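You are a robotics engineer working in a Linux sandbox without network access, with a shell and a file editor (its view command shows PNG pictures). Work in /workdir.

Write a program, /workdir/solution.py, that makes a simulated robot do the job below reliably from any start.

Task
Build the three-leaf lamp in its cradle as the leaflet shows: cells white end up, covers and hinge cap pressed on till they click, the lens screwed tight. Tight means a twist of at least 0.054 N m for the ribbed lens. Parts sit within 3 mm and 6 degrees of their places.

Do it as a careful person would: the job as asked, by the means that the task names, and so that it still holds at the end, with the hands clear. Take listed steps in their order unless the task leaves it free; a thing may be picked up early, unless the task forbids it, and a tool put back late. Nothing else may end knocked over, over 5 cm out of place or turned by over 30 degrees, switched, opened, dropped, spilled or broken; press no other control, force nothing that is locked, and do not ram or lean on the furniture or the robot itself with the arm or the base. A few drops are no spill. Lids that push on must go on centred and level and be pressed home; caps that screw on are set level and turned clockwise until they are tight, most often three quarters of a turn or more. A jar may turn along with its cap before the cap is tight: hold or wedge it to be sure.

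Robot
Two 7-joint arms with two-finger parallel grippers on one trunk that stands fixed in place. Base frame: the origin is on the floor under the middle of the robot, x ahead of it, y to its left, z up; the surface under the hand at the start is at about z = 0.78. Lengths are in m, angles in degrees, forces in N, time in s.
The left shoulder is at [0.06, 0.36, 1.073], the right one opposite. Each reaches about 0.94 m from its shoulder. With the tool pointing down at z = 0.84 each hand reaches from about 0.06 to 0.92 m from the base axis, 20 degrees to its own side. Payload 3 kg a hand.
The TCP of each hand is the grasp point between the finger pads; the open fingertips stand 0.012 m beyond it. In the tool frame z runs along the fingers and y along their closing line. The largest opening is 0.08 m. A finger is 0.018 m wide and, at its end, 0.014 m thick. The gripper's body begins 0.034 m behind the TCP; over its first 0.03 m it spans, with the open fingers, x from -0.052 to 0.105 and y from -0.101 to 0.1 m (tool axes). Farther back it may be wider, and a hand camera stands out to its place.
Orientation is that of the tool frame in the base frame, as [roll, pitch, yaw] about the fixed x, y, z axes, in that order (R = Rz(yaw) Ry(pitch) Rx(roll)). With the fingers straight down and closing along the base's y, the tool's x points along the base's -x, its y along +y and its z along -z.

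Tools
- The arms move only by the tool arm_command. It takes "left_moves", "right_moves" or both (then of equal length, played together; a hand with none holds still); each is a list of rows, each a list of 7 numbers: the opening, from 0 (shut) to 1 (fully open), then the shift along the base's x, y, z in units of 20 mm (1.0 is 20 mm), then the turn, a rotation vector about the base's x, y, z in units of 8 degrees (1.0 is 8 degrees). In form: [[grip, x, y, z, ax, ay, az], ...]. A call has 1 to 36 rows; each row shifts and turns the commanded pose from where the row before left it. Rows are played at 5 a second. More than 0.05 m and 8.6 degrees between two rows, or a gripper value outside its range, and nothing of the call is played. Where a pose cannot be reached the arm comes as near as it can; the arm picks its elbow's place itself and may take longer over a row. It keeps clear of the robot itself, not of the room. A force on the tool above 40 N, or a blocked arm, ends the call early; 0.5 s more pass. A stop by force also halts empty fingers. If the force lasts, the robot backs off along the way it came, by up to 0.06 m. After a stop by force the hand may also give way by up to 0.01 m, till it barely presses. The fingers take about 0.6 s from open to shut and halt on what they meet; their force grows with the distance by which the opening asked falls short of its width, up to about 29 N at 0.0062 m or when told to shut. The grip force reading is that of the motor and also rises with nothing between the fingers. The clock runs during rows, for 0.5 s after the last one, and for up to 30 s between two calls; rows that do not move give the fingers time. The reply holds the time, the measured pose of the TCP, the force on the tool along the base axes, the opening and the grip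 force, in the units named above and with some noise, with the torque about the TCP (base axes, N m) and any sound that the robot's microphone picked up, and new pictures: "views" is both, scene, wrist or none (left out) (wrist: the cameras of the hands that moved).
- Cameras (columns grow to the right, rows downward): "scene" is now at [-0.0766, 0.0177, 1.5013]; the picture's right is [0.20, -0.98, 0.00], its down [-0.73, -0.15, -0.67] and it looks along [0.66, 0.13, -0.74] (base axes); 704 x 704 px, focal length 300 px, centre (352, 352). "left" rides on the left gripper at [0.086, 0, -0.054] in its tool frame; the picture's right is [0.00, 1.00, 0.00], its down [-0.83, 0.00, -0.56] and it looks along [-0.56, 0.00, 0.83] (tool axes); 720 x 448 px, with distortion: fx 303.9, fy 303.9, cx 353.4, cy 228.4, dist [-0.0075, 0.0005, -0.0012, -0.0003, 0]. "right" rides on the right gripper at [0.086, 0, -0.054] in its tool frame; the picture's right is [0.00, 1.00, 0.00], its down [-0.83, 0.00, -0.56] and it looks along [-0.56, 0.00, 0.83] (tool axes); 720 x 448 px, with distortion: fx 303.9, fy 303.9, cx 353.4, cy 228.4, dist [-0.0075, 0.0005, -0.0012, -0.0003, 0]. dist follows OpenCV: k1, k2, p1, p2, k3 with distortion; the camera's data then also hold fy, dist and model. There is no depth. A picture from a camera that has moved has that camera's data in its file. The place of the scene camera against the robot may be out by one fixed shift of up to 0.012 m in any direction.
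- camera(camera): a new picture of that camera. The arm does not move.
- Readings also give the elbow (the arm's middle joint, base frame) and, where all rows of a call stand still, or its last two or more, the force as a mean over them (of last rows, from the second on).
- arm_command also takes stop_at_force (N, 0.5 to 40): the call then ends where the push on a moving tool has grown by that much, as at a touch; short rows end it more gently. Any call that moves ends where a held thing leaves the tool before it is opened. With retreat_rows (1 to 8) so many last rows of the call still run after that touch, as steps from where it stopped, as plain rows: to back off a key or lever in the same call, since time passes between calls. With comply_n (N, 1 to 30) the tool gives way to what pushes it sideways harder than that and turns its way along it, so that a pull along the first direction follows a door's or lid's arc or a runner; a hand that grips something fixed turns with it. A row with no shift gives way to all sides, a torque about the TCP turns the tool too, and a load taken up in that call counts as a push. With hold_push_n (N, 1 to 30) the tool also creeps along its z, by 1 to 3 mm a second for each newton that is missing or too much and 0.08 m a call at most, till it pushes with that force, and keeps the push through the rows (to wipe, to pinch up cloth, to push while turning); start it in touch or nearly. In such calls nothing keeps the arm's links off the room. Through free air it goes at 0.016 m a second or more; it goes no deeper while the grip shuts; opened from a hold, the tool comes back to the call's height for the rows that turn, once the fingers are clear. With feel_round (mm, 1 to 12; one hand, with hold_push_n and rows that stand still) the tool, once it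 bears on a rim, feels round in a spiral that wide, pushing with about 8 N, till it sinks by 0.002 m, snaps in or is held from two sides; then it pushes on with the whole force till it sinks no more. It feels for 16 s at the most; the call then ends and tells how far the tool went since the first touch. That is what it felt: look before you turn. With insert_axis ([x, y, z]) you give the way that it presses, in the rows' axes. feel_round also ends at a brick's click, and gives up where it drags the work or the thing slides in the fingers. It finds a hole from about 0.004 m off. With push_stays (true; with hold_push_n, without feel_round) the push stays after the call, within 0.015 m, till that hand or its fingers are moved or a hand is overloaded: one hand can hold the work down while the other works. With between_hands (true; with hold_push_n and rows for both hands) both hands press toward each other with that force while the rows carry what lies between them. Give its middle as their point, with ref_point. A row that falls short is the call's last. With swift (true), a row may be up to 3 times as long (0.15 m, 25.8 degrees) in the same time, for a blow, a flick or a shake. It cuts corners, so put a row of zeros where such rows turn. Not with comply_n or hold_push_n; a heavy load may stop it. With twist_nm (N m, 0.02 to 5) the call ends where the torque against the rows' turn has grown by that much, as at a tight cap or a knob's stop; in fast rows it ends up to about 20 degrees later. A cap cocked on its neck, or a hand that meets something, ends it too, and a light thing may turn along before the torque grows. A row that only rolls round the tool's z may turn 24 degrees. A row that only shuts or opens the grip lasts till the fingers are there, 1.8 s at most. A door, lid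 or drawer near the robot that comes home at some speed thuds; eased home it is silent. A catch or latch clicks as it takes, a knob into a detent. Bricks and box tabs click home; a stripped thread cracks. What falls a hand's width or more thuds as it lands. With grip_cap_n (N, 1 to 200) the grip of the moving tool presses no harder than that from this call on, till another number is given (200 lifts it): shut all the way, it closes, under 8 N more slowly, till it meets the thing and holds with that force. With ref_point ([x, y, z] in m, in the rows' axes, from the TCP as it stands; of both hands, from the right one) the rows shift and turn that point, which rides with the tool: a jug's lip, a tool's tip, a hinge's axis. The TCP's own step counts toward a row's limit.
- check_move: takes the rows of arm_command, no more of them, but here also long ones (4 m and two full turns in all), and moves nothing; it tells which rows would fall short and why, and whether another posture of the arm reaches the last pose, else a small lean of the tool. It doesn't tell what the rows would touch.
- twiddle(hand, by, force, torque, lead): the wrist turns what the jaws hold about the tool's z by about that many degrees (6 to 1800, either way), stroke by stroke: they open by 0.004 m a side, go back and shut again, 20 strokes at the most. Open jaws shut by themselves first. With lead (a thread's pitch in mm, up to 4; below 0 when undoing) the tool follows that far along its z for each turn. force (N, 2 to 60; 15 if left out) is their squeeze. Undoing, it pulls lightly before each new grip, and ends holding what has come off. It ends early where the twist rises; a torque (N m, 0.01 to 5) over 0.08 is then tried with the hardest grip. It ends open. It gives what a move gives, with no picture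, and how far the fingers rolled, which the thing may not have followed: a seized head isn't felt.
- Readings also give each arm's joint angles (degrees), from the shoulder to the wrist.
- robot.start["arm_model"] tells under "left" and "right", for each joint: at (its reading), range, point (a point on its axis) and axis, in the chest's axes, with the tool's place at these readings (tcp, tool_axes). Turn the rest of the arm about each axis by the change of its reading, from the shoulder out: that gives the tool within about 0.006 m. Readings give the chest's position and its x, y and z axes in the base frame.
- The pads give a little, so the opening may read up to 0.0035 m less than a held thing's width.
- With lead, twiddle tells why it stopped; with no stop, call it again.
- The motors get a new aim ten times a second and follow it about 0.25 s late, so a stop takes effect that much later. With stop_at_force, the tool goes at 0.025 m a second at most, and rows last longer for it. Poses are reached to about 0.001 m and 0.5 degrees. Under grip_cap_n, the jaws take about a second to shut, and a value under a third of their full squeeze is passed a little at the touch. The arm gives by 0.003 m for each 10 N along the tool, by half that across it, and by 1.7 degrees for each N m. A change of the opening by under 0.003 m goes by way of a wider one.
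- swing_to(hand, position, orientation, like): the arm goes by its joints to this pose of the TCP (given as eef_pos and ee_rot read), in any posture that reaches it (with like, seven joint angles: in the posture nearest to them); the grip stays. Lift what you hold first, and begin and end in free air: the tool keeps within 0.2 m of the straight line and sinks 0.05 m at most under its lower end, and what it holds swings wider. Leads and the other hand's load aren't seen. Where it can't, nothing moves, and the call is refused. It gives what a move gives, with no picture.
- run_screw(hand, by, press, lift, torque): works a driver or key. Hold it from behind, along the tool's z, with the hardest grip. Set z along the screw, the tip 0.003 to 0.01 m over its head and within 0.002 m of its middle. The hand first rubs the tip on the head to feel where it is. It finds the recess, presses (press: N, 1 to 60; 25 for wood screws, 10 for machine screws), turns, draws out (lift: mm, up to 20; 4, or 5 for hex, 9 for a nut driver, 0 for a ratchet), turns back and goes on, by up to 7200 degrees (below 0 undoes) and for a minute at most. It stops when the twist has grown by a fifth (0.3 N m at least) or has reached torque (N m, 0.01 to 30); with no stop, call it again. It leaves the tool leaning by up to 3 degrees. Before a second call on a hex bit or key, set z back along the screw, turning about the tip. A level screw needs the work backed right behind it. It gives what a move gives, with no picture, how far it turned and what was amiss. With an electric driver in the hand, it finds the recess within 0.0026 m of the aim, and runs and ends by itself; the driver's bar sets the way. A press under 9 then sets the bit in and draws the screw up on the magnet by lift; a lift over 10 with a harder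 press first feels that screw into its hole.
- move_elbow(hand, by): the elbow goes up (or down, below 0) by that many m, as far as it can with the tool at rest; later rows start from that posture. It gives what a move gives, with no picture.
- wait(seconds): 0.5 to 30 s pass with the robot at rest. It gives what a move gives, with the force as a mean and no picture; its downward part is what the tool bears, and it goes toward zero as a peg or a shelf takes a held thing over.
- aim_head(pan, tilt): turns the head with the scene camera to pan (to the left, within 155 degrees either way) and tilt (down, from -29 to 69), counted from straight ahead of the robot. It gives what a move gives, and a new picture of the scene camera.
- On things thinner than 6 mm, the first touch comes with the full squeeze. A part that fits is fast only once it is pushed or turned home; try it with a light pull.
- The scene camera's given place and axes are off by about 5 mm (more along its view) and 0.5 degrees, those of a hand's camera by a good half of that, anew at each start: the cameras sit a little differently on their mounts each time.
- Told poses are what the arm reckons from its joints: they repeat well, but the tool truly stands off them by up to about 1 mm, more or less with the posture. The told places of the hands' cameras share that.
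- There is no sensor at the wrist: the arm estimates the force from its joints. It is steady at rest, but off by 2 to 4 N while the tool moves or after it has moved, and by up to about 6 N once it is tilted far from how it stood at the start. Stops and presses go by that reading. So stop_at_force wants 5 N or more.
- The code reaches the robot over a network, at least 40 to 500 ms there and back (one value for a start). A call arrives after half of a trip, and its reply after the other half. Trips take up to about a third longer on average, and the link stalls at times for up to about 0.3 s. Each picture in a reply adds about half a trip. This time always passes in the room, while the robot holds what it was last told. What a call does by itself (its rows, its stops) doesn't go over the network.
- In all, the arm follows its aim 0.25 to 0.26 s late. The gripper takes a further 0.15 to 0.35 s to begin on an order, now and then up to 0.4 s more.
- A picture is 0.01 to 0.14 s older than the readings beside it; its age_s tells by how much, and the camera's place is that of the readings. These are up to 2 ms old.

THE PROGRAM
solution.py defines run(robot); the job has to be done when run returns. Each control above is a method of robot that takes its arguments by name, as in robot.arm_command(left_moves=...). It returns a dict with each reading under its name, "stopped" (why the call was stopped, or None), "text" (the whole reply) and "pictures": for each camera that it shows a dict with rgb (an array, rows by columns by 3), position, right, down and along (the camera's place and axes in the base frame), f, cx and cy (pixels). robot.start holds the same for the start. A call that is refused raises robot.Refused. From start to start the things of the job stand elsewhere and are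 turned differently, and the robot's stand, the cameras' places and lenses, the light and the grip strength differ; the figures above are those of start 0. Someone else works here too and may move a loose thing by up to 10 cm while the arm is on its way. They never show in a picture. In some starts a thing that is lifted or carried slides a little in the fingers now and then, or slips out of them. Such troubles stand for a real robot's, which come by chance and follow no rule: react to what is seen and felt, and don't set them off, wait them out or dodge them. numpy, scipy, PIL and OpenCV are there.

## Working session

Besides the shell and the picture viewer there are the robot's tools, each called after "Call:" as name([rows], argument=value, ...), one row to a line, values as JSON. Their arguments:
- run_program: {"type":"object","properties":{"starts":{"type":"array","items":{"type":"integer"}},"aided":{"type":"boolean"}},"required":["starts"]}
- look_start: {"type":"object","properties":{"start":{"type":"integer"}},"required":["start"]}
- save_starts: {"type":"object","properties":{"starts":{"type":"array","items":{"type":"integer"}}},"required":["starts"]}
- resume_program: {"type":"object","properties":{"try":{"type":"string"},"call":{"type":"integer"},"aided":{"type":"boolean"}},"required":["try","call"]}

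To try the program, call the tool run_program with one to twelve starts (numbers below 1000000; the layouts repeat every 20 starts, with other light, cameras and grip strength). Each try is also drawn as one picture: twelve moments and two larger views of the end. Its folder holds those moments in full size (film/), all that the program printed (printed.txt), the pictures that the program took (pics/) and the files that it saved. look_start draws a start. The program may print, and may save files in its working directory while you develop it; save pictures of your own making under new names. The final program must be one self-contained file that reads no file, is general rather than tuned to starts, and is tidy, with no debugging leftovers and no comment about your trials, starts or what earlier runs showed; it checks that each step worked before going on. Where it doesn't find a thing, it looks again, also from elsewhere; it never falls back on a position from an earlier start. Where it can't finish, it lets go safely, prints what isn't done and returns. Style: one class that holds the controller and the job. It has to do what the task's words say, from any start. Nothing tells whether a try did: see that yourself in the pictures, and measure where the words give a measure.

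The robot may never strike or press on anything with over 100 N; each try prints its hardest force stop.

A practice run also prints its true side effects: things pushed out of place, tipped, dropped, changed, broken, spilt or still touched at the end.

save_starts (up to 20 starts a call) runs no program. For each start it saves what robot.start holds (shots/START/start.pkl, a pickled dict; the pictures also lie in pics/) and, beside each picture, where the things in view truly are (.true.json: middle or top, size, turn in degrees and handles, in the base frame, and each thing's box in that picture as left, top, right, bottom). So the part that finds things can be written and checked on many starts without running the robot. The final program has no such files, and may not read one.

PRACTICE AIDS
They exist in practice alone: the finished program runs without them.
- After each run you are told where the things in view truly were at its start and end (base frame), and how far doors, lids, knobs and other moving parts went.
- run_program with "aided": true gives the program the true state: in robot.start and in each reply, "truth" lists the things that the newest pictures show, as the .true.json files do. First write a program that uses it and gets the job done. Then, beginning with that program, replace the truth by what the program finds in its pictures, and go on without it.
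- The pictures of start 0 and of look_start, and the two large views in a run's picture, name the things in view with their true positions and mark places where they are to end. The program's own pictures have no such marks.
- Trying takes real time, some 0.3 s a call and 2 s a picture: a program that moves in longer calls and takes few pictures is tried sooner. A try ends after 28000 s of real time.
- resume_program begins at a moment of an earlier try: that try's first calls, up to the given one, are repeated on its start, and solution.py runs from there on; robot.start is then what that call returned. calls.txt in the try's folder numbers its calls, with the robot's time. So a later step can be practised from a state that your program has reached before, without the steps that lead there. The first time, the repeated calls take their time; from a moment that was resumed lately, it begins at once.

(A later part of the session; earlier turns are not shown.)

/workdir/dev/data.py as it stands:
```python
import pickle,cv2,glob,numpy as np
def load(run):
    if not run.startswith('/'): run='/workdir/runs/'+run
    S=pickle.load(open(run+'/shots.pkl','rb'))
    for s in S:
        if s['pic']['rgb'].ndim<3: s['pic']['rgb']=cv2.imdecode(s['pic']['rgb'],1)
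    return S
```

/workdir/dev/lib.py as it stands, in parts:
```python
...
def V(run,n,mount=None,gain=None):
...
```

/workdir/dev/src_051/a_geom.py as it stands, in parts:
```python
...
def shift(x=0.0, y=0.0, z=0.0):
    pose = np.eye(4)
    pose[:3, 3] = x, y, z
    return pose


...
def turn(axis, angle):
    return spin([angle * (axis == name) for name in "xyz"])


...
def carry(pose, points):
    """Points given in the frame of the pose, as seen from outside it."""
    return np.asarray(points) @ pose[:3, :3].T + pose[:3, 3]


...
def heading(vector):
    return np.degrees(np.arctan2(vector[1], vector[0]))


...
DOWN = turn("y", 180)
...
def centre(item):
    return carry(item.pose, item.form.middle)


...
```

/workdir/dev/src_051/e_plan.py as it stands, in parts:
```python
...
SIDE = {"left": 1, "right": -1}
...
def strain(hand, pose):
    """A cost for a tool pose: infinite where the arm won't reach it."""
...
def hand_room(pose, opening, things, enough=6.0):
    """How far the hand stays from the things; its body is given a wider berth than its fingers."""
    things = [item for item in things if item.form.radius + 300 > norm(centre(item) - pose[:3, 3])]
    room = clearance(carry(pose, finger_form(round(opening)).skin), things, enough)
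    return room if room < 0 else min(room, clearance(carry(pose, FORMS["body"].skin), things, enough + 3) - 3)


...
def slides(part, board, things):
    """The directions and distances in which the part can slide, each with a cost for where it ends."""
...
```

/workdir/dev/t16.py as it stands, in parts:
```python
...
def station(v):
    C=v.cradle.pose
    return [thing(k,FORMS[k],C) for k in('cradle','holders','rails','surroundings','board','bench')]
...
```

```bash
cd /workdir && sed -n 286,548p src/f_job.py
```

```text
        """Scans the place from two sides, and from two more if a part there is in doubt. Gives the views."""
        hand, views = self.nearest_hand(point), []
        above = shift(*point[:2], max(point[2] + 125, 930)) @ turn("z", yaw)
        for pair in (((-35, 45), (-35, -45)), ((-100, 0), (40, 0))):
            for x, y in pair:
                pose = above @ shift(x, y * SIDE[hand]) @ DOWN
                while strain(hand, pose) == np.inf or hand_room(pose, 80, self.world(), 25) < 20:
                    pose = shift(*(15 * unit((300, 200 * SIDE[hand], 1100) - pose[:3, 3]))) @ pose
                views.append(self.look_from(hand, pose))
            self.scan(views, [kind])
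            if not any(in_doubt(item) for item in self.near(kind, point)):
                break
        return views

    def near(self, kind, point):
        """The loose parts of that kind that lie at the point."""
        return [item for item in self.loose
                if item.kind == kind and norm(centre(item) - point) < 30 and item.merit > 0.55]

    def locate(self, kind, seat):
        """A loose part of that kind, just seen from near by, with the views that show it. Searches the bench for it."""
        def promise(item):
            in_the_way = norm(item.pose[:3, 3] - seat[:3, 3]) < 50 and not faint(item)
            return item.merit - 0.3 * item.refusals + in_the_way

        spots = [carry(self.cradle.pose, (x, y, 0)) for x in (-40, 160) for y in (-440, -220, 0, 220, 440)]
        spots.sort(key=lambda spot: norm(spot - self.last_seen.get(kind, seat[:3, 3])))
        spots = [(spot, yaw) for yaw in (0, -60) for spot in spots]
        if kind in self.last_seen:
            spots.insert(0, (self.last_seen[kind] * (1, 1, 0), 0))
        for _ in range(30):
            parts = [item for item in self.loose if item.kind == kind and not (spots and item.refusals and faint(item))]
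            if parts:
                part = max(parts, key=promise)
                point = centre(part)
                views = self.look_around(point, kind)
                if near := self.near(kind, point):
                    return max(near, key=lambda item: item.merit), views
                self.loose = [item for item in self.loose if item is not part]
            elif spots:
                spot, yaw = spots.pop(0)
                self.look_around(spot, kind, yaw)
        raise Setback(f"no {kind} is to be found")

    def follow_cradle(self, view, others):
        """Notes where the cradle stands if the view plainly shows that it has been nudged."""
        result = fit([self.cradle], [view], others, (4, 4, 0.5, 0.005, 0.005, 3))
        nudge = inv(self.cradle.pose) @ result.items[0].pose
        if result.length > 700 and result.support > 0.45 and (norm(nudge[:2, 3]) > 2 or norm(rotvec(nudge)) > 0.5):
            self.cradle.pose = self.cradle.pose @ shift(*nudge[:2, 3]) @ turn("z", heading(nudge[:, 0]))
            self.arrange()

    def register(self, hand, others=()):
        """Takes a view, corrects the hand's place by where the cradle shows in it, and follows the lamp's play."""
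        view = self.look(hand)
        others = [*others, *self.in_hand(hand, view.tool)]
        self.follow_cradle(view, self.world(self.cradle) + others)
        result = fit([self.cradle], [view], self.world(self.cradle) + others, (0.5, 0.5, 0.5, 0.005, 0.005, 0.005))
        if result.support > 0.3:
            correction = view.tool[:3, 3] - carry(result.motion, view.tool[:3, 3])
            self.bias[hand] = self.bias[hand] + correction
            self.aim[hand] = shift(*correction) @ self.aim[hand]
            view.eye, view.tool = shift(*correction) @ view.eye, shift(*correction) @ view.tool
        for kind, index in self.built:
            if kind in PLAY:
                self.follow_play(kind, index, view, others)
        self.arrange()
        return view

    def follow_play(self, kind, index, view, others):
        """Notes how the hub or a leaf sits within its play, if the view shows that plainly."""
        key, base, rules = (kind, index), self.built[kind, index], PLAY[kind]
        play, self.play[key] = self.play.get(key, np.eye(4)), np.eye(4)
        self.arrange()
        group = [base] + [self.built[rider, index] for rider in rules.riders if (rider, index) in self.built]
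        others, pivot = self.world(*group) + others, carry(base.pose, rules.pivot)
        result = fit(group, [view], others, rules.spread, base.pose, pivot)
        if result.shown > 0.45 and norm(rotvec(result.motion)) > 1.5:
            result = best_fit([result, fit(group, [view], others, 3 * np.array(rules.spread), base.pose, pivot)])
        fresh = inv(base.pose) @ result.items[0].pose
        plain = result.shown > 0.45 or (result.length > 220 and norm(rotvec(inv(play) @ fresh)) > 2)
        self.play[key] = fresh if plain and result.support > 0.35 else play

    def arrange(self):
        """Brings the poses of the built-in parts up to date, each from the one that it sits on."""
        for key, item in self.built.items():
            item.pose = self.seat(*key) @ self.play.get(key, np.eye(4))

    def measure_held(self, hand, view):
        """Updates how the part sits in the fingers, and gives its pose."""
        item = self.in_hand(hand, view.tool)[0]
        result = best_fit([fit([item], [view], self.world(), spread, view.tool, view.tool[:3, 3])
                           for spread in ((1.2, 0.6, 1.2, 3, 2.4, 2), (4, 0.6, 4, 6, 8, 3), (10, 0.6, 10, 3, 20, 2))])
        if result.support < 0.25:
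            raise Setback(f"the {item.kind} does not show in the fingers as it should")
        self.held[hand].pose = inv(view.tool) @ result.items[0].pose
        return result.items[0].pose

    # ------------------------------------------------------------ handling parts

    def seat(self, kind, index):
        """Where the part belongs, going by how the parts before it truly sit."""
        cradle, arm = self.cradle.pose, turn("z", 120 * index)
        if kind == "hub":
            return cradle @ shift(z=8.6)
        hub = self.built["hub", 0].pose
        if kind == "cell":
            return hub @ arm @ turn("z", 60) @ shift(14.5, 0, 36)
        if kind == "leaf":
            pin, fence = carry(inv(cradle) @ hub @ arm, (34.1, 0, 68.5)), carry(arm, (114, 0, 0))
            return cradle @ shift(*pin[:2], 69.2) @ turn("z", heading(pin - fence)) @ shift(x=-50.8)
        base, z = {"strip": ("leaf", 3), "cover": ("leaf", 9), "cap": ("hub", 73), "lens": ("cap", 23.5)}[kind]
        return self.built[base, index].pose @ shift(z=z)

    def seating(self, kind, seat, things):
        """A function that gives the best way for a hand with a grip to seat the part."""
        return by_family(partial(best_placement, seat_places(kind, seat), things))

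    def routes(self, part, seat):
        """Straight to the seat, by way of the other hand, by way of a free spot for a new grip, or just to the open."""
        def over(hand, grip):
            return next(handovers(part.kind, seating, things, hand, grip), NO_WAY)

        def any_way_up(hand, grip):
            return best_placement(loose_places(part, grip, spots), things, hand, grip)

        things, board = self.world(part), self.cradle.pose
        seating = self.seating(part.kind, seat, things)
        upright, spots = upright_places(part.kind, board, self.world()), free_spots(part.kind, board, self.world())
        return [("direct", seating), ("over", by_family(over)),
                ("aside", by_family(partial(best_placement, upright, things))), ("aside", by_family(any_way_up))]

    def plan(self, part, seat):
        """The best way to pick the part up and go on with it that the arm can follow, if there is any."""
        hands = self.hands_for(centre(part))
        for plan in picks(part, hands, self.world(part), self.routes(part, seat), self.failed_grips):
            self.park(OTHER[plan.pick.hand])
            heights = ((plan.pick.pose, (60, 0, 120)), (plan.onward.pose, (60, 0)))
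            if self.reaches(plan.pick.hand, [shift(z=up) @ pose for pose, ups in heights for up in ups]):
                return plan
        part.refusals += 1
        return None

    def shove(self, part):
        """Slides a part that no hand can grip where it lies into the open."""
        for way in islice(shoves(part, self.hands_for(centre(part)), self.cradle.pose, self.world(part)), 20):
            self.park(OTHER[way.hand])
            if self.reaches(way.hand, [shift(z=60) @ way.pose, way.pose, shift(*way.step) @ way.pose]):
                break
        else:
            raise Setback(f"no hand can get at the {part.kind}")
        hand, self.opening[way.hand] = way.hand, 0.0
        self.travel(hand, shift(z=25) @ way.pose)
        self.move(hand, shift(z=-25 * way.on_top) @ way.pose, force=6)
        start, end = self.aim[hand], shift(*way.step) @ self.aim[hand]
        if way.on_top:
            self.move(hand, start, start, start, end, force=15, hold_push_n=5, insert_axis=[0, 0, -1])
        else:
            self.move(hand, end, force=7)
        gone = (self.tool(hand) - way.pose)[:3, 3] * (1, 1, 0)
        part.pose = shift(*gone) @ part.pose
        self.move(hand, shift(*(40 * UP - 4 * unit(gone))) @ self.aim[hand])

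    def grasp(self, hand, part, grip, views, beyond=0):
        """From just in front of the part: makes sure that it is still there, and shuts the fingers on it."""
        view, others = self.look(hand), self.world(part)
        freedom = np.array((1.5, 1.5, 0.2, 0.15, 0.15, 2) if part.flat else (1.5, 1.5, 1.5, 2, 2, 2))
        check = fit(fit([part], [view] + views, others, freedom).items, [view], others, freedom / 4)
        if check.support < 0.35:
            raise Setback(f"the {part.kind} is not where it was")
        part.pose = check.items[0].pose
        goal = part.pose @ grip.take
        self.move(hand, goal @ shift(z=-30))
        self.move(hand, goal @ shift(z=beyond), force=6 if beyond else 8)
        if norm(self.tool(hand)[:3, 3] - goal[:3, 3]) > 3.5:
            raise Setback(f"the fingers met something on their way to the {part.kind}")
        self.grip(hand, 0)
        if self.width(hand) > grip.width + 1:
            self.grip(hand, 0)
        if not -4 < self.width(hand) - grip.width < 2:
            raise Setback(f"the fingers did not shut on the {part.kind} as they should")
        self.loose = [item for item in self.loose if item is not part]
        self.held[hand] = thing(part.kind, part.form, inv(grip.pose))
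        self.held[hand].width = grip.width

    def pick_up(self, part, pick, views):
        """Goes to the part, grips it as planned and lifts it."""
        by_its_tab = part.kind == "strip" and pick.grip.width < 15
        self.opening[pick.hand] = pick.opening
        try:
            self.travel(pick.hand, pick.pose @ shift(z=-45))
            self.grasp(pick.hand, part, pick.grip, views, 2 * by_its_tab)
        except Setback:
            self.failed_grips.append(pick.pose)
            part.refusals += 1
            raise
        self.move(pick.hand, shift(z=40) @ self.aim[pick.hand])

    def hold(self, hand):
        """The grip that the hand now has on its part."""
        return Record(pose=inv(self.held[hand].pose), width=self.held[hand].width)

    def let_go(self, hand):
        """Opens the fingers a little and draws back; gives the part as it was left."""
        item = self.in_hand(hand, self.tool(hand))[0]
        self.grip(hand, self.held.pop(hand).width + 7)
        self.move(hand, self.aim[hand] @ shift(z=-30))
        return item

    def choose(self, hand, places):
        """The best of the places to which the hand can bring its part."""
        for way in islice(placements(places, self.world(), hand, self.hold(hand)), 12):
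            if self.reaches(hand, [shift(z=60) @ way.pose, way.pose]):
                return way.place
        raise Setback(f"the {hand} hand finds no way to put the {self.held[hand].kind} down")

    def set_down(self, hand):
        """Puts the held part by on a free spot, the right way up if it can."""
        item, board = self.held[hand], self.cradle.pose
        loose = loose_places(item, self.hold(hand), free_spots(item.kind, board, self.world()))
        place = self.choose(hand, upright_places(item.kind, board, self.world()) + loose)
        self.travel(hand, shift(z=45) @ place.pose @ inv(item.pose))
        with suppress(Setback):
            self.measure_held(hand, self.look(hand))
        self.move(hand, shift(z=30) @ place.pose @ inv(item.pose))
        self.move(hand, shift(z=-3) @ place.pose @ inv(item.pose), force=6)
        self.loose.append(self.let_go(hand))

    def hand_over(self, giver, seat):
        """Passes the held part to the other hand, in a grip with which that one can seat it."""
        kind, taker, things = self.held[giver].kind, OTHER[giver], self.world()
        self.measure_held(giver, self.look(giver))
        for way in islice(handovers(kind, self.seating(kind, seat, things), things, giver, self.hold(giver)), 12):
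            if self.reaches(giver, [way.pose]):
                self.travel(giver, way.pose)
                if self.reaches(taker, [way.taking @ shift(z=-110), way.taking]):
                    break
        else:
            raise Setback(f"the hands find no way to pass the {kind} on")
        part = thing(kind, FORMS[kind], self.measure_held(giver, self.look(giver)))
        self.opening[taker] = min(way.grip.width + 14, 80)
        self.travel(taker, part.pose @ way.grip.pose @ shift(z=-110))
        self.move(taker, part.pose @ way.grip.pose @ shift(z=-45))
        self.grasp(taker, part, way.grip, [])
        self.let_go(giver)
        self.move(giver, self.aim[giver] @ shift(z=-80))
        self.park(giver)
        return taker

    def fetch(self, kind, seat):
        """Gets a part into a hand that can seat it, and gives that hand."""
        for _ in range(4):
            part, views = self.locate(kind, seat)
            plan = self.plan(part, seat)
            if not plan:
                self.shove(part)
                continue
            hand = plan.pick.hand
            self.pick_up(part, plan.pick, views)
            if plan.route != "aside":
                return hand if plan.route == "direct" else self.hand_over(hand, seat)
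            self.set_down(hand)
        raise Setback(f"no good grip on the {kind} is to be had")
```

```bash
cd /workdir && cat dev/t96.py; cat dev/t94.py; grep -n "def finger_form" -A22 src/b_models.py; grep -n '"body"' -B1 -A4 src/b_models.py; cat dev/lib.py | head -60
```

```text
from lib import *
v=V('052_start51',95); cr=v.station[0].pose
p=[i for i in v.loose if i.kind=='strip'][0]; things=[w for w in v.world if w is not p]
print(carry(inv(cr),centre(p)),heading((inv(cr)@p.pose)[:3,0]))
# least r on the bisector at which a fingertip reaches z=2 above the board
for opening in (0,80):
 for name,tilts in (('y',(0,25,40,45,50,53,56)),('x',(10,15,20,24))):
  if opening==0 and name=='x': continue
  for t in tilts:
    best=None
    for r in range(40,135,3):
      for yaw in range(0,360,10):
        for s in (1,-1):
          R=turn('z',yaw)@turn(name,s*t)@DOWN
          pts=carry(R,finger_form(opening).skin); low=pts[pts[:,2]<pts[:,2].min()+0.5]
          d=carry(turn('z',-60),(1,0,0)); tip=low[np.argmin(low@d)] if opening else low.mean(0)
          q=shift(*(carry(cr,r*d+(0,0,2))-tip))@R
          if hand_room(q,opening,things)>1 and min(strain(h,q) for h in SIDE)<9: best=(r,yaw,s); break
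        if best: break
      if best: break
    print(opening,name,t,best)
from lib import *
import time
v=V('048_start30',int(sys.argv[1])); p=[i for i in v.loose if i.kind=='cell' and i.pose[1,3]<-60][0]; things=[w for w in v.world if w is not p]; cr=v.station[0].pose
print(carry(inv(cr),centre(p)),p.pose[:3,2])
print([(a,round(norm(s)),round(c,1)) for a,s,c in slides(p,cr,things)])
t=time.time()
for w in islice(shoves(p,{'left':0,'right':0},cr,things),4): print(w.hand,w.step,w.on_top,round(w.cost,1),w.pose[:3,3],w.pose[:3,2],round(yaw_of(w.pose)))
print(time.time()-t)
top=centre(p)+(0,0,7)
for lean in (25,50,60,70): print(lean,[round(hand_room(shift(*top)@turn('z',yaw)@turn('y',s*lean)@DOWN@shift(9*s,0,-12),0,things)) for s in (1,-1) for yaw in range(0,360,30)])
71:def finger_form(opening):
72-    return shape(finger_solids(opening), spacing=3.5)
73-
74-
75-def body_form():
76-    """The gripper's body with its cameras and the wrist, in the tool frame."""
77-    def prism(section, half_width):
78-        return solid([(x, y, z) for x, z in section for y in (-half_width, half_width)])
79-
80-    return shape([prism([(x * side, z) for x, z in ((17, -34), (22, -48), (22, -105)) for side in (-1, 1)], 101),
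81-                  box((-31, 31), (-45, 45), (-105, -70)), box((-52, -20), (-17, 17), (-85, -46)),
82-                  prism([(97, -50), (77, -63), (111, -70), (91, -84)], 17),
83-                  prism([(85, -66), (91, -76), (20, -88), (28, -104)], 6),
84-                  lathe([(46, -250), (46, -105)], sides=10), box((-30, 30), (-95, 95), (-150, -105))], spacing=8)
85-
86-
87-def pad_form(opening):
88-    """The borders of the black finger pads as the hand's camera sees them."""
89-    lines = [((9, 9.3, -5), (9, 9.3, 7.5), (1, 1, 0)), ((7, 8.75, -6), (-8, 8.75, -6), (0, 1, -1.5)),
90-             ((9, 0, 8.55), (9, 8, 8.55), (1, 0, 0.9)), ((-9.3, 1, -6), (-9.3, 7.5, -6), (-0.4, 0, -1))]
91-    marks = [((np.add(a, (0, opening / 2, 0))) * side, np.add(b, (0, opening / 2, 0)) * side, *[unit(out * side)] * 2)
92-             for a, b, out in lines for side in np.array([(1, 1, 1), (1, -1, 1)])]
93-    return shape([box((-1, 1), (-1, 1), (-1, 1))], marks, "dark")
122-    "cap": cap_form(), "lens": lens_form(), "cradle": cradle_form(), "holders": holders_form(),
123:    "body": body_form(), "pads": pad_form(80), "leaflet": leaflet_form(), "surroundings": surroundings_form(),
124-    "board": shape([box((-96, 144), (-380, 380), (-8, 0), "tan"), box((-96, 144), (-380, 380), (-60, 0))],
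125-                   spacing=None),
126-    "bench": shape([box((-135, 700), (-1000, 1000), (-80, -8))], spacing=None),
127-    "rails": shape([box(xs, (-1000, 1000), (-9, -8), "white") for xs in ((-150, -131), (223, 245))], spacing=None)}
import glob,sys
import warnings; warnings.simplefilter('ignore')
exec(''.join(open(f).read() for f in sorted(glob.glob('/workdir/src/[a-f]_*.py'))))
from data import load
from meas import tile
from PIL import Image
NOMINAL=shift(86,0,-54)@np.block([[Rotation.from_euler('xyz',[-34.23,0,90],degrees=True).as_matrix(),np.zeros((3,1))],[np.zeros((1,3)),np.ones((1,1))]])
def toolpose(st,h):
    T=shift(*np.array(st[h+'_eef_pos'])*1000); T[:3,:3]=Rotation.from_euler('xyz',st[h+'_ee_rot'],degrees=True).as_matrix(); return T
def toldeye(p):
    T=shift(*np.array(p['position'])*1000); T[:3,:3]=Rotation.from_matrix(np.array([p['right'],p['down'],p['along']]).T).as_matrix(); return T
def draw(view,items,others=[],k=4,box=None,gain=1.0,pad=25):
    e=visible_edges(items,view,others,1500)
    if box is None:
        lo=np.maximum(e.pixels.min(0)-pad,0).astype(int); hi=np.minimum(e.pixels.max(0)+pad,view.size).astype(int); box=(*lo,*hi)
    x0,y0,x1,y1=box
    if k>20: k=k/max(x1-x0,y1-y0)
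    im=cv2.resize(np.clip(view.rgb[y0:y1,x0:x1]*gain,0,255).astype(np.uint8),None,fx=k,fy=k,interpolation=cv2.INTER_CUBIC)
    for p,r in zip(e.pixels,e.rim):
        q=((p-(x0,y0)+0.5)*k-0.5)
        cv2.circle(im,tuple((q*16).round().astype(int).tolist()),12,(0,255,0) if r else (0,200,255),-1,cv2.LINE_AA,4)
    return im
def six(T): return np.r_[T[:3,3],rotvec(T)]
np.set_printoptions(precision=2,suppress=True,linewidth=200)
import pickle
def calT(c): return shift(*c[:3]*1000)@spin(np.degrees(c[3:]))
def boardgain(s,S,eye):
    v=Record(eye=eye,lens=np.array([[s['pic']['f'],0,s['pic']['cx']],[0,s['pic']['f'],s['pic']['cy']],[0,0,1]]),size=(720,448))
    P=np.array([[x,y,788] for x in np.linspace(-80,110,12) for y in np.linspace(-360,360,40)])+(S[0],S[1],0)
    uv=project(v,P).round().astype(int); ok=(uv[:,0]>0)&(uv[:,0]<719)&(uv[:,1]>0)&(uv[:,1]<300)
    return BOARD_RGB/np.median(s['pic']['rgb'][uv[ok,1],uv[ok,0]],0)
def views12(run,hand='left',names=None,S=(600,0),cal='cal12.pkl'):
    c=calT(pickle.load(open('/workdir/dev/'+cal,'rb'))[hand]); out=[]
    shots=load(run)
    g=np.nanmedian([boardgain(s,S,toldeye(s['pic'])) for s in shots if s['hand']==hand],0)
    for i,s in enumerate(shots):
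        if s['hand']!=hand or (names and s['name'] not in names): continue
        v=make_view(s['pic'],toldeye(s['pic'])@c,g); v.shot=s; v.i=i; v.tool=toolpose(s['state'],hand)
        v.fingers=[thing('fingers',finger_form(round(s['state'][hand+'_width']*1000)),v.tool)]
        out.append(v)
    return out
import copy,os
def calib(shots,h,S0):
    sh=[s for s in shots if s['hand']==h and s['state'][h+'_width']>0.079 and s['name'] in('cradle','survey')]
    g=np.nanmedian([boardgain(s,S0,toldeye(s['pic'])) for s in sh],0)
    V=[make_view(s['pic'],NOMINAL,g) for s in sh[:7]]
    pads=[thing('f',pad_form(80),np.eye(4))]
    mount=inv(fit(pads,V,[],[3,3,4,.02,.02,.02]).motion)@NOMINAL; E=[]
    for s,v in zip(sh,V):
        if s['name']!='cradle': continue
        T=toolpose(s['state'],h); v.eye=T@mount; v.fingers=[thing('fingers',finger_form(80),T)]
        ff=fit([thing('c',FORMS['cradle'],shift(S0[0]+1.2,S0[1],787.6))],[v],[],[2,2,2,.5,.5,.5]); E.append(rotvec(inv(T)@inv(ff.motion)@T))
    mount=spin(np.median(E,0)*(1,1,0))@mount
    for v in V: v.eye=mount; v.fingers=[]
    f=fit(pads,V,[],[.7,.7,.7,.01,.01,.5]); mount=inv(f.motion)@mount
    return mount,g
CALRUN={'start12':('004_start12',(600,0)),'start0':('003_start0',(500,150))}
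def getviews(run,names=None,idx=None):
    shots=load(run); key=run.split('_')[1]
    cr,S0=CALRUN.get(key,(run,None))
```

```bash
cd /workdir && sed -n 1,74p src/b_models.py && sed -n 94,122p src/b_models.py
```

```text
# ---------------------------------------------------------------- models

HUB_RING = (82, 208)


def hub_form():
    fork = []
    for ys in ((4.6, 7.5), (-7.5, -4.6)):
        foot = [(x, y, z) for y in ys for x, z in ((26, 58.6), (37.7, 58.6), (41.5, 62.4), (41.5, 65.6), (26, 65.6))]
        fork += [solid(foot, "orange"), *(box(xs, ys, (65.6, 72.4), "orange") for xs in ((26, 32.2), (36, 41.5)))]
    body = [(15.2, 27), (25.7, 34.8), (28, 39.4), (28, 71.8)]
    holes = [edge for angle in (60, 180, 300)
             for edge in loop(carry(turn("z", angle) @ shift(x=14.5), ring(7.4, 71.8, 20)))]
    return shape([lathe([(4.5, 0), (12.9, 7.5), (12.9, 27)], "any", 24), lathe(body),
                  lathe(body + [(24.2, 75)], "orange", hides=False), *threefold(fork)], holes + loop(ring(22.9, 75)))


def cell_form():
    return shape([lathe([(5.8, 0), (7, 1.2), (7, 42.6)], "purple", 24), lathe([(7, 42.6), (7, 47.2)], "white", 24),
                  lathe([(7, 47.2), (7, 48), (6.6, 48.4)], "purple", 24)], loop(ring(4.6, 48.4, 20)), spacing=2)


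def leaf_form():
    walls = [box((-41, 41), (17.5 * s, 19.5 * s), (1, 12.5)) for s in (-1, 1)]
    walls += [box((39.5 * s, 41.5 * s), (-18, 18), (1, 12.5)) for s in (-1, 1)]
    pin = moved(shift(50.8, 0, 7.5) @ turn("x", 90),
                [lathe([(1.5, 3.8 * s), (1.5, 9.1 * s)], "white", 12) for s in (-1, 1)])
    lug = box((41.9, 54.6), (-3.8, 3.8), (4.3, 11.4), "dark")
    body = slab(84, 40, 4.5, [(2.7, 0), (0.8, 0.8), (0, 2.7), (0, 12.3), (0.7, 13)], "dark", hides=False)
    return shape([body, box((-40, 40), (-18, 18), (0.5, 3)), lug, *walls, *pin], loop(outline(77.4, 33.4, 2, 12.8)))


def strip_form():
    return shape([box((-37, 37), (-15, 15), (0, 1.6), "white"), box((-4, 4), (-6, 6), (1.6, 5.2), "dark")])


def cover_form():
    return shape([slab(84, 40, 3.2, [(1.7, 4), (0.5, 4.5), (0, 5.7), (0, 10.5), (0.75, 12.25), (2.5, 13)], "white"),
                  box((-38, 38), (-16, 16), (0, 4), "white")])


def cap_form():
    return shape([lathe([(41, 0), (41, 2)], "orange", 48), lathe([(26.9, 2), (26.9, 18), (26, 19)], "orange"),
                  lathe([(22.1, 19), (22.1, 25.6)], "orange"), lathe([(19.6, 25.6), (19.6, 26.3)], "white")],
                 loop(ring(24.5, 0), -UP))


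def lens_form():
    return shape([lathe([(25.5, 0), (25.5, 16.3), (23.8, 19.6), (19, 23.3), (11, 25.4), (3, 26)], "white")],
                 loop(ring(22.5, 0), -UP))


def cradle_form():
    arm = [box((22, 124), (-19.9, 19.9), (7.7, 8), "white"), box((62.3, 120), (-12.9, 12.9), (8, 69.2), "tan"),
           box((108.3, 120), (-24.3, 24.3), (62, 69.2), "tan"),
           *(box((108.3, 120), (21.3 * s, 24.3 * s), (69.2, 75.2), "tan") for s in (-1, 1))]
    pins = [s for y in (-11, 11) for s in moved(shift(36.2, y), [lathe([(2.4, 8), (2.4, 71)], "any", 10)])]
    return shape([lathe([(34, 7.7), (34, 8)], "white"), lathe([(21.9, 8), (21.9, 34)], "tan"), *pins, *threefold(arm)],
                 loop(ring(13.4, 34)))


def finger_solids(opening):
    tip = list(product((-9, 9), (0, 14.5), (-6, 12)))
    link = [(x, y, z) for x in (-10, 10) for y, z in ((8, -6), (14.5, -6), (27, -22), (27, -34), (11, -34), (11, -22))]
    return [solid(np.add(points, (0, opening / 2, 0)) * (1, side, 1)) for points in (tip, link) for side in (-1, 1)]


@lru_cache(maxsize=None)
def finger_form(opening):
    return shape(finger_solids(opening), spacing=3.5)




def holders_form():
    """The rings and risers on the board that the hub, the cells and the strips come in."""
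    sizes = [(*HUB_RING, 19.8, 24), (-48, 155, 11.4, 16), (-48, 200, 11.4, 16), (-48, 245, 11.4, 16)]
    rings = [s for x, y, radius, top in sizes
             for s in moved(shift(x, y), [lathe([(radius, 0), (radius, top)], "tan", 20)])]
    risers = [box((x - 10, x + 10), (y - 5, y + 5), (0, 9.5), "tan") for x in (-54, 24, 102) for y in (-229, -181)]
    return shape(rings + risers, spacing=None)


def leaflet_form():
    face = [(x, y, z) for y in (-210, 210) for x, z in ((0, 0), (0, 4), (167, 265), (171, 263), (6, 0))]
    return shape([solid(face, "white"), box((3, 190), (-210, 210), (0, 2), "white")], spacing=None)


def surroundings_form():
    """The press, its button and the trays of other work, all to be kept clear of."""
    return shape([box((255, 560), (-570, -380), (-8, 500)), box((256, 336), (-382, -301), (-8, 59)),
                  box((277, 315), (-360, -322), (59, 80)), box((233, 258), (-362, -330), (-8, 30)),
                  box((262, 340), (-310, -255), (-8, 65)),
                  box((-100, 240), (-900, -575), (-8, 30)), box((-100, 240), (765, 1000), (-8, 90)),
                  box((320, 700), (330, 1000), (-8, 65))], spacing=None)


# The cradle's frame serves for all that is fixed: the board, its holders, the bench with its rails, the surroundings.
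FORMS = {
    "hub": hub_form(), "cell": cell_form(), "leaf": leaf_form(), "strip": strip_form(), "cover": cover_form(),
    "cap": cap_form(), "lens": lens_form(), "cradle": cradle_form(), "holders": holders_form(),
```

```bash
cd /workdir && cat dev/wrap.py; diff -q src dev/src_051; sed -n '60,140p' dev/lib.py | grep -n "def \|class "
```

```text
# ======================= development wrapper
import pickle, time, traceback, sys
np.set_printoptions(precision=1, suppress=True, linewidth=200)
T0 = time.time()
_log = open("log.txt", "w")
def L(*a): print(*a, file=_log, flush=True)
def six(T): return np.r_[T[:3, 3], rotvec(T)]
def tyaw(T): return "(%.1f %.1f %.1f | yaw %.1f tilt %.1f)" % (*T[:3, 3], heading(T[:3, 0]), angle_between(T[:3, 2], UP))
def bbc(item):
    if item.kind == "hub": return centre(item)
    return carry(item.pose, (item.form.low + item.form.high) / 2)
class Spy:
    def __init__(s, robot): s.r = robot; s.start = robot.start; s.Refused = robot.Refused; s.n = 0; s.truth = []; s.t = 0; s.drop = None
    def __getattr__(s, name):
        def call(**kw):
            s.n += 1
            if s.drop and name == "arm_command" and len(kw.get(s.drop[0] + "_moves", ())) > 3:
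                h, w = s.drop; s.drop = None; rows = [list(r) for r in kw[h + "_moves"]]; k = int(RNG.integers(0, len(rows) - 2)); rows = rows[:k + 4]
                for r in rows[k:]: r[0] = min((w + 10) / 80, 1)
                s.r.arm_command(**{h + "_moves": rows}); s.n += 1
                r = s.r.arm_command(**{h + "_moves": [[0] * 7] * 2}); r["stopped"] = "forced drop"; L("  FORCED", k, np.array(r[h + "_eef_pos"]) * 1000); return r
            try: r = getattr(s.r, name)(**kw)
            except s.Refused as e:
                L("   refused", name, str(e)[:300]); raise
            s.t = r.get("time_s", s.t)
            if name == "arm_command":
                for h in SIDE:
                    j = r[h + "_joint angles"]
                    if h + "_moves" in kw and (max(abs(j[2]), abs(j[4])) > 155 or j[5] < 5): L("   ODD #%d" % s.n, h, j)
            if name == "camera": s.truth = r.get("truth") or []
            if name in ("camera", "check_move") and r.get("heard"): L("   #%d %s" % (s.n, name), "heard:", r["heard"])
            if name == "check_move":
                if "fall short" in r["text"]: L("   check:", r["text"][:18], r["text"].split("(", 1)[-1][:110].replace("\n", " / "))
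            elif name != "camera":
                h = kw.get("hand") or ("left" if "left_moves" in kw else "right")
                if r.get("stopped") or r.get("heard") or kw.get("stop_at_force", 9) != 9 or name != "arm_command":
                    L("   #%d %s %s" % (s.n, name, h), np.array(r[h + "_eef_pos"]) * 1000, "F", r[h + "_ft_force"], "w", r[h + "_width"], "stop:", str(r.get("stopped")).replace("the force on the tool changed by as much as was asked", "F").split("; the c")[0][:90], "heard:", r.get("heard"))
                    if name == "twiddle": L("     ", [l for l in r["text"].split("\n") if not l.startswith(("left", "right", "chest", "head"))], r[h + "_ft_torque"])
            return r
        return call
class Dev(LampBuilder):
    shots = 0
    def tr(s, item):
        name = item.kind
        c = [t for t in s.robot.truth if t["name"].split()[-1] == name]
        if not c: return ""
        t = min(c, key=lambda t: norm(np.array(t["centre"]) * 1000 - bbc(item)))
        if name == "hub":
            t = dict(t); t["centre"] = np.array(t["centre"]) - 0.0065 * np.array([np.cos(np.radians(t["yaw"] + 90)), np.sin(np.radians(t["yaw"] + 90)), 0])
        return "e-t %s y%s t%s" % (bbc(item) - np.array(t["centre"]) * 1000, t.get("yaw"), t.get("tilt"))
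    def look(s, hand):
        v = super().look(hand); s.shots += 1
        pic = {k: v.picture[k] for k in v.picture}
        ser = lambda it: (it.kind, it.pose.copy())
        pickle.dump(dict(pic=pic, tool=v.tool, hand=hand, mount=s.mount[hand], gain=s.gain[hand], truth=s.robot.truth, call=s.robot.n, width=s.width(hand),
                         other=(s.tool(OTHER[hand]), s.width(OTHER[hand])), station=[ser(i) for i in s.station], loose=[ser(i) for i in s.loose],
                         built={k: ser(i) for k, i in s.built.items()}, held={k: ser(i) for k, i in s.held.items()}, caller=sys._getframe(2).f_code.co_name + "." + sys._getframe(1).f_code.co_name),
                    open("v%03d.pkl" % s.shots, "wb"))
        return v
    def find_station(s):
        super().find_station()
        L("cradle", tyaw(s.cradle.pose), "t", s.robot.t, "cpu %.0f" % time.process_time())
        for it in s.loose: L("  ", it.kind, "%.2f" % it.merit, tyaw(it.pose))
        old, new = [], []
        for kind in str(DROPS.get("stage", "")).split():
            try: a, b = s.stage(kind); old.append(a); new.append(b)
            except Setback as e: L("  staging failed", kind, e); s.recover()
        s.loose = [i for i in s.loose if all(i is not b for b in new)] + old
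    def stage(s, kind):
        c = [p for p in s.loose if p.kind == kind and p.flat and not hasattr(p, "staged")]
        if not c: raise Setback("none")
        p0 = c[int(RNG.integers(len(c)))]; views = s.look_around(centre(p0), kind)
        part = min((p for p in s.loose if p.kind == kind), key=lambda p: norm(centre(p) - centre(p0))); others = s.world(part)
        q = next((q for q in picks(part, s.hands_for(centre(part)), others, [("x", lambda *a: Record(cost=0))], []) if q.pick.grip.plain), None)
        if not q: raise Setback("no grip")
        hand, pick, found = q.pick.hand, q.pick, []
        for _ in range(400):
            a, d = RNG.uniform(0, 360), RNG.uniform(30, 100); xy = part.pose[:2, 3] + d * np.array([np.cos(np.radians(a)), np.sin(np.radians(a))])
            x, y, _ = carry(inv(s.cradle.pose), np.r_[xy, 788])
            if not on_bench(s.cradle.pose, np.r_[xy, 788], 40): continue
            pose = shift(*xy, s.cradle.pose[2, 3] + 1) @ turn("z", RNG.uniform(-80, 80)) @ placed(part.pose, (0, 0, 0))
            gap = clearance(carry(pose, part.form.skin), [t for t in standing(others) if t.kind != "rails"], 60)
            up = next((u for u in range(0, 40, 3) if hand_room(shift(z=u) @ pose @ pick.grip.pose, pick.grip.width + 14, others) > 2), None)
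            if gap > 6 and up is not None and strain(hand, pose @ pick.grip.pose) < 3:
                found.append((gap, shift(z=up) @ pose))
                if len(found) >= DROPS.get("tight", 3): break
        if not found: raise Setback("no spot")
        pose = min(found, key=lambda f: f[0])[1]; before = thing(kind, part.form, part.pose); before.merit, before.flat = part.merit, part.flat
        s.park(OTHER[hand]); s.opening[hand] = pick.opening; s.travel(hand, pick.pose @ shift(z=-45)); s.grasp(hand, part, pick.grip, views)
        s.move(hand, shift(z=45) @ s.aim[hand]); s.travel(hand, shift(z=45) @ pose @ pick.grip.pose); s.move(hand, pose @ pick.grip.pose, force=8)
        it = s.let_go(hand); it.staged = True; s.loose.append(it); s.move(hand, shift(z=60) @ s.aim[hand])
        L("  STAGED", kind, carry(inv(s.cradle.pose), pose[:3, 3]), "v", s.shots); return before, it
    def locate(s, kind, *a):
        r = super().locate(kind, *a); p = r[0]
        L("  located v%d" % s.shots, kind, "%.2f" % p.merit, "flat" * p.flat, tyaw(p.pose), s.tr(p)); return r
    def plan(s, *a):
        t = time.process_time(); q = super().plan(*a)
        if not q: L("  no plan"); return q
        p = q.pick
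        L("  plan", q.route, p.hand, "cost %.2f" % q.cost, "grip", p.grip.pose[:3, 3], p.grip.pose[:3, 2], "cam %.1f" % p.grip.pose[0, 0], "twist", rotvec(inv(p.grip.pose) @ p.grip.take).round(), "w", p.grip.width, "open %.0f" % p.opening, "drop", getattr(getattr(q.onward, "place", None), "drop", None), "cpu %.0f" % (time.process_time() - t)); return q
    def grasp(s, hand, part, *a):
        try: super().grasp(hand, part, *a)
        finally: L("  grasp v%d" % s.shots, tyaw(part.pose), s.tr(part), "width %.1f" % s.width(hand))
    def choose(s, hand, places):
        p = super().choose(hand, places); s._place = p; return p
    def insert(s, hand, key):
        s.tried = getattr(s, "tried", []) + [key]
        if s.tried.count(key) <= DROPS.get("n", 1) and RNG.random() < DROPS.get(key[0], 0): s.robot.drop = (hand, s.width(hand))
        if s.tried.count(key) == 1 and key[0] in DROPS.get("miss", "") and RNG.random() < DROPS.get("pmiss", 1):
            a, d = RNG.uniform(0, 6.283), RNG.uniform(*DROPS.get("size", (1.2, 2.5))); s.err = [key, shift(d * np.cos(a), d * np.sin(a)), int(RNG.integers(1, 3))]; L("  ERR", s.err[1][:2, 3], s.err[2])
        try: return super().insert(hand, key)
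        finally: s.err = None
    err = None
    def seat(s, *key):
        return super().seat(*key) @ (s.err[1] if s.err and s.err[0] == key else np.eye(4))
    def settle_hub(s):
        L("  settle", rotvec(s.play["hub", 0])); super().settle_hub(); L("   settled", rotvec(s.play["hub", 0]), s.tr(s.built["hub", 0]))
    def look_at_hub(s, *a):
        super().look_at_hub(*a); L("   hub v%d" % s.shots, rotvec(s.play["hub", 0]), s.tr(s.built["hub", 0]))
    def shove(s, *a):
        L("  drag"); t = time.process_time(); super().shove(*a); L("   shoved, cpu %.0f" % (time.process_time() - t))
    def press(s, hand, item, force):
        L("  press", item.kind, force); return super().press(hand, item, force)
    def press_home(s):
        super().press_home()
        key = s.snap_fits()[0]
        if DROPS.get("after") and key in (("cap", 0), ("cover", 2)):
            hand = s.nearest_hand(centre(s.built[key])); it = s.built.pop(key); easy = easy_yaw(hand, it.pose)
            L("  AFTER", key); s.inspect(hand, key, np.eye(4), it.pose, (easy + 50, easy - 50)); s.built[key] = it
    def trace(s, key):
        n = s.shots; super().trace(key)
        if s.shots > n: L("  traced", key, key in s.built, [tyaw(i.pose) for i in s.loose if i.kind == key[0]])
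    def hand_over(s, *a):
        L("  hand over"); return super().hand_over(*a)
    def set_down(s, *a):
        L("  set down"); super().set_down(*a); L("   at", tyaw(s.loose[-1].pose))
    def register(s, hand, *a):
        b = s.bias[hand].copy(); v = super().register(hand, *a)
        s._reg = "bias %s hub %s" % (s.bias[hand], six(s.play.get(("hub", 0), np.eye(4)))[3:]); return v
    def measure_held(s, hand, view):
        b = s.held[hand].pose.copy(); p = super().measure_held(hand, view)
        it = thing(s.held[hand].kind, s.held[hand].form, p)
        L("   held v%d" % s.shots, "change", six(s.held[hand].pose @ inv(b)), "to place", tyaw(inv(shift(z=-getattr(s._place, "drop", 0)) @ s._place.pose) @ p) if hasattr(s, "_place") else "", s.tr(it), getattr(s, "_reg", "")); return p
    def move(s, hand, *corners, **kw):
        try:
            r = super().move(hand, *corners, **kw)
            if s.err and s.placing and kw.get("force") == FITTING[s.err[0][0]].force:
                s.err[2] -= 1
                if s.err[2] <= 0: s.err = None
            return r
        except Setback:
            L("   miss", s.tool(hand)[:3, 3] - corners[-1][:3, 3], six(inv(corners[-1]) @ s.tool(hand))[3:], "goal", corners[-1][:3, 3], "lean/yaw", rotvec(facing(-corners[-1][:3, 2])), round(yaw_of(corners[-1])), s.reply[hand + "_joint angles"], s.reply[hand + "_ft_force"], "w", s.width(hand)); raise
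    def inspect(s, hand, key, offset, *a):
        r = super().inspect(hand, key, offset, *a); seat = s.seat(*key) @ offset
        L("  inspect v%d" % s.shots, "%.2f" % r.merit, tyaw(inv(seat) @ r.pose), "misfit %.1f %.1f" % misfit(r, seat), s.tr(r), s._reg); return r
    def attempt(s, step):
        name = getattr(step, "func", step).__name__; a = getattr(step, "args", ((),))[0]
        L("==", name, a, "call", s.robot.n, "t", s.robot.t, "cpu %.0f" % time.process_time(), "v", s.shots, "snaps", s.snaps)
        if a and a[0] == globals().get("STOP_AT"): raise KeyboardInterrupt
        def logged():
            try: step()
            except Setback as e:
                L("  SETBACK", e, "call", s.robot.n, "v", s.shots); s.setbacks = getattr(s, "setbacks", 0) + ("slipped" not in str(e))
                if s.setbacks >= MAX_SETBACKS: raise KeyboardInterrupt
                raise
        return super().attempt(logged)
def run(robot):
    global RNG
    RNG = np.random.default_rng(int(sum(robot.start["left_eef_pos"]) * 1e4) + DROPS.get("seed", 0))
    d = Dev(Spy(robot))
    if "resume" in DROPS:
        name, n = DROPS["resume"]; T = lambda e: thing(e[0], FORMS[e[0]], e[1])
        for k in range(13, n + 1):
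            p = pickle.load(open(f"/workdir/runs/{name}/v{k:03d}.pkl", "rb")); d.mount[p["hand"]], d.gain[p["hand"]] = p["mount"], p["gain"]
        p = pickle.load(open(f"/workdir/runs/{name}/v{n:03d}.pkl", "rb"))
        d.station = [T(e) for e in p["station"]]; d.cradle = d.station[0]; d.loose = [T(e) for e in p["loose"]]; d.built = {k: T(e) for k, e in p["built"].items()}
        d.play = {k: inv(d.seat(*k)) @ i.pose for k, i in d.built.items() if k[0] in PLAY}; d.surveyed = True; d.snaps = d.pressed = len(d.snap_fits())
        for h in SIDE: d.opening[h] = d.width(h)
    try: d.build()
    except KeyboardInterrupt: print("dev stop")
    except Exception: L(traceback.format_exc()); print(traceback.format_exc()[-600:])
    L("final", [(t["name"].split()[-1], t["centre"], t.get("yaw"), t.get("tilt")) for t in d.robot.truth][:0], "real %.0f" % (time.time() - T0))
    L("end call", d.robot.n, "t", d.robot.t, "cpu %.0f" % time.process_time())
14:def truthpose(t):
20:def truththings(v):
26:def rundir(run): return glob.glob(f'/workdir/runs/{int(run):03d}_*')[0] if str(run).isdigit() else glob.glob(f'/workdir/runs/{run}*')[0]
27:def V(run,n,mount=None,gain=None):
36:def sheet(ims,cols=3,size=None,name='a'):
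41:def raw(v,gain=1.0): return np.clip(v.rgb*gain,0,255).astype(np.uint8)
```

```bash
cd /workdir/dev && cat > t97.py <<'EOF'
from lib import *
import time
case=sys.argv[1]
if case=='a':
    v=V('052_start51',95); p=[i for i in v.loose if i.kind=='strip'][0]
else:
    v=V('048_start30',45); p=[i for i in v.loose if i.kind=='cell' and i.pose[1,3]<-60][0]
cr=v.station[0].pose; things=[w for w in v.world if w is not p]
print(carry(inv(cr),centre(p)),heading((inv(cr)@p.pose)[:3,0]),[(w.kind,carry(inv(cr),centre(w)).round()) for w in v.loose])
sl=list(slides(p,cr,things))
print([(a,round(norm(s)),round(c,1)) for a,s,c in sl])
t=time.time(); size=p.form.high-p.form.low; res=[]
for angle,step,cost in sl:
    frame=shift(*centre(p))@turn('z',angle)
    x,y,z=carry(inv(frame)@p.pose,p.form.skin).T
    tops=[share*size.max()*(inv(frame)@p.pose)[:2,size.argmax()] for share in (0,-0.27,0.27)]
    points=[((a,b,z[np.hypot(x-a,y-b)<22].max()),True) for a,b in tops]
    levels=[l for l in z.min()+np.array([3.5,10,20]) if l<z[abs(y)<18].max()-1.5]
    points+=[((x[(abs(y)<18)&(z>l)].min()-gap,0,l),False) for l in levels for gap in (6,18)]
    for (pt,top),yaw,lean,aside in product(points,range(0,360,15),(0,-25,25,-40,40,-50,50),(0,47,-47)):
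        pose=frame@shift(*pt)@turn('z',yaw)@turn('y',lean)@DOWN@shift(9*np.sign(lean),aside,-12)
        op=80*(aside!=0)
        e=min(strain(h,pose) for h in SIDE)
        if e==np.inf: continue
        r=hand_room(pose,op,things+[p]*(not top))
        if r>1:
            vert=[round(hand_room(shift(z=u)@pose,op,things)) for u in (12,25,50,80)]
            ax=[round(hand_room(pose@shift(z=-u),op,things)) for u in (15,30,60)]
            sw=[round(hand_room(shift(*(s*step))@pose,op,things)) for s in (.3,.6,1)]
            res.append((angle,round(norm(step)),np.round(pt),top,(angle+yaw)%360,lean,aside,round(e,1),round(r,1),vert,ax,sw))
print(len(res),time.time()-t)
good=[r for r in res if min(r[-1])>1]
print(len(good))
for r in sorted(good,key=lambda r:-min(r[8],*r[-1]))[:24]: print(*r)
EOF
python t97.py a
```

```text
[ 35.84 -48.48   2.58] 23.697042123636706 [('cap', array([93., 95., 14.])), ('strip', array([ 36., -48.,   3.])), ('cover', array([ 152., -438.,   -1.])), ('cover', array([ -14., -413.,    2.])), ('cover', array([ 170., -306.,    8.])), ('lens', array([ 92., -92.,  13.]))]
[(0, 30, 7.1), (30, 30, 7.6), (30, 60, 8.4), (30, 90, 9.1), (60, 30, 7.9), (60, 60, 8.7), (90, 30, 8.1), (90, 60, 8.7), (120, 30, 7.8), (120, 60, 8.0), (120, 90, 8.3), (120, 130, 9.5), (150, 30, 7.7), (150, 60, 8.0), (150, 90, 8.2), (150, 130, 7.8), (180, 30, 7.5), (180, 60, 8.3), (180, 90, 8.6), (180, 130, 8.2), (210, 30, 7.4), (210, 60, 8.2), (210, 90, 9.0), (210, 130, 8.7), (240, 30, 6.9), (240, 60, 7.6), (240, 90, 7.9)]
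132 351.72842383384705
1
240 30 [-0.  0.  3.] True 315 50 -47 1.7 4.1 [1, 1, -3, 6] [6, 6, 6] [4, 5, 2]
```

```bash
cd /workdir && sed -n 95,243p src/a_geom.py
```

```text
    return np.c_[radius * np.cos(angles), radius * np.sin(angles), np.full(sides, z)]


def lathe(profile, colour=None, sides=36, hides=True):
    """A round solid from pairs of radius and height."""
    return solid(np.vstack([ring(radius, z, sides) for radius, z in profile]), colour, hides)


def outline(length, width, corner, z):
    """A rectangle with round corners."""
    arc = [(np.cos(a), np.sin(a)) for a in np.linspace(0, np.pi / 2, 4)]
    quarter = np.array([(length / 2 + corner * (c - 1), width / 2 + corner * (s - 1), z) for c, s in arc])
    half = np.vstack([quarter, quarter[::-1] * (-1, 1, 1)])
    return np.vstack([half, half * (-1, -1, 1)])


def slab(length, width, corner, profile, colour, hides=True):
    """A plate with round corners from pairs of inset and height."""
    layers = [outline(length - 2 * inset, width - 2 * inset, corner - inset, z) for inset, z in profile]
    return solid(np.vstack(layers), colour, hides)


def moved(pose, solids):
    return [solid(carry(pose, s.points), s.colour, s.hides) for s in solids]


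def threefold(solids):
    return [s for angle in (0, 120, 240) for s in moved(turn("z", angle), solids)]


def loop(points, normal=UP):
    """A closed line that shows on a face, as edges."""
    return [(a, b, normal, normal) for a, b in zip(points, np.roll(points, -1, axis=0))]


def hull_edges(hull):
    """Each edge of a hull as its two ends and the normals of its two faces."""
    for face, neighbours in enumerate(hull.neighbors):
        for corner, other in enumerate(neighbours):
            first, second = hull.equations[[face, other], :3]
            if other > face and first @ second < 0.99999:
                a, b = hull.points[np.delete(hull.simplices[face], corner)]
                yield a, b, first, second


def edge_points(edges, colour):
    """Rows of point, step along the edge, the normals of its two faces, and colour."""
    rows = [np.empty((0, 13))]
    for a, b, first, second in edges:
        count = max(1, round(norm(b - a) / 1.2))
        points = a + np.outer((np.arange(count) + 0.5) / count, b - a)
        rows.append(np.c_[points, np.tile(np.r_[(b - a) / count, first, second, COLOURS.index(colour)], (count, 1))])
    return np.vstack(rows)


def flush(rows, hull):
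    """Which edge points show no edge, because the hull carries one of their faces on."""
    def inside(one, two):
        points = rows[:, :3] + 0.3 * (one * rows[:, 6:9] + two * rows[:, 9:12])
        return (points @ hull.equations[:, :3].T + hull.equations[:, 3]).max(1) < 0

    return (inside(1, -1) | inside(-1, 1)) & ~inside(1, 1)


def skin(hull, spacing):
    """Points spread over the faces of a hull."""
    points = []
    for corners in hull.points[hull.simplices]:
        apex = np.argmax(norm(np.roll(corners, 1, 0) - np.roll(corners, -1, 0), axis=1))
        a, b, c = np.roll(corners, -apex, 0)
        u, v = np.meshgrid(*(np.linspace(0, 1, int(norm(p - a) / spacing) + 2) for p in (b, c)))
        points.append(a + np.c_[u[u + v < 1.001], v[u + v < 1.001]] @ np.array([b - a, c - a]))
    points = np.vstack(points)
    return points[np.unique((points / (0.6 * spacing)).round(), axis=0, return_index=True)[1]]


def shape(solids, marks=(), mark_colour="any", spacing=3.0):
    """Solids and marks, with their planes, points along their edges and points on their skin."""
    hulls = [ConvexHull(s.points) for s in solids]
    rows = [edge_points(marks, mark_colour)]
    for s, hull in zip(solids, hulls):
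        if s.colour:
            own = edge_points(hull_edges(hull), s.colour)
            for other, other_hull in zip(solids, hulls):
                if other is not s and other.colour == s.colour:
                    own = own[~flush(own, other_hull)]
            rows.append(own)
    rows = np.vstack(rows)
    bend = (rows[:, 6:9] * rows[:, 9:12]).sum(1)
    planes = [np.unique(hull.equations.round(4), axis=0) for s, hull in zip(solids, hulls) if s.hides]
    corners = np.vstack([s.points for s in solids])
    middle = (corners.min(0) + corners.max(0)) / 2 * (0, 0, 1)
    return Record(
        solids=solids, corners=corners, low=corners.min(0), high=corners.max(0), middle=middle,
        radius=norm(corners - middle, axis=1).max(),
        planes=np.vstack(planes).astype(np.float32), starts=np.cumsum([0] + [len(p) for p in planes[:-1]]),
        points=rows[:, :3], steps=rows[:, 3:6], first=rows[:, 6:9], second=rows[:, 9:12], colours=rows[:, 12],
        sharp=(bend < 0.6) | (bend > 0.99999), main=np.bincount(rows[:, 12].astype(int), minlength=1).argmax(),
        skin=np.vstack([skin(hull, spacing) for hull in hulls]) if spacing else corners)


def thing(kind, form, pose):
    """Something in the room. merit tells how well pictures bore it out, refusals how often no grip was to be had."""
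    return Record(kind=kind, form=form, pose=pose, merit=0.7, flat=False, refusals=0)


def centre(item):
    return carry(item.pose, item.form.middle)


def distances(form, points):
    """How far points (in the frame of the form) lie outside it; negative inside."""
    heights = points.astype(np.float32) @ form.planes[:, :3].T + form.planes[:, 3]
    return np.maximum.reduceat(heights, form.starts, axis=1).min(1)


def hidden(points, eye, item, margin):
    """Which points the item, grown by margin, hides from the eye."""
    back = inv(item.pose)
    points, eye, form = carry(back, points), carry(back, eye), item.form
    rays, to_middle = points - eye, form.middle - eye
    along = np.clip(rays @ to_middle / (rays * rays).sum(1), 0, 1)
    result = norm(along[:, None] * rays - to_middle, axis=1) < form.radius + 1
    if result.any():
        near = points[result].astype(np.float32) @ form.planes[:, :3].T + form.planes[:, 3] - margin
        far = (form.planes[:, :3] @ eye + form.planes[:, 3] - margin).astype(np.float32)
        cross = near / np.where(near == far, 1, near - far)
        enter = np.where(near > 0, np.where(far > 0, 2, cross), 0)
        leave = np.where(far > 0, np.where(near > 0, -1, cross), 1)
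        result[result] = (np.maximum.reduceat(enter, form.starts, axis=1)
                          < np.minimum.reduceat(leave, form.starts, axis=1)).any(1)
    return result


def overlap(item, other):
    """The share of the item that lies within the other's bounds."""
    points = carry(inv(other.pose) @ item.pose, 0.7 * item.form.skin + 0.3 * item.form.middle)
    return ((points > other.form.low) & (points < other.form.high)).all(1).mean()


def clearance(points, things, enough):
    """How far the points stay from the things, up to enough; negative where they reach in."""
    least = enough
    for item in things:
        local = carry(inv(item.pose), points)
        local = local[((local > item.form.low - enough) & (local < item.form.high + enough)).all(1)]
        if len(local):
            least = min(least, float(distances(item.form, local).min()))
    return least
```

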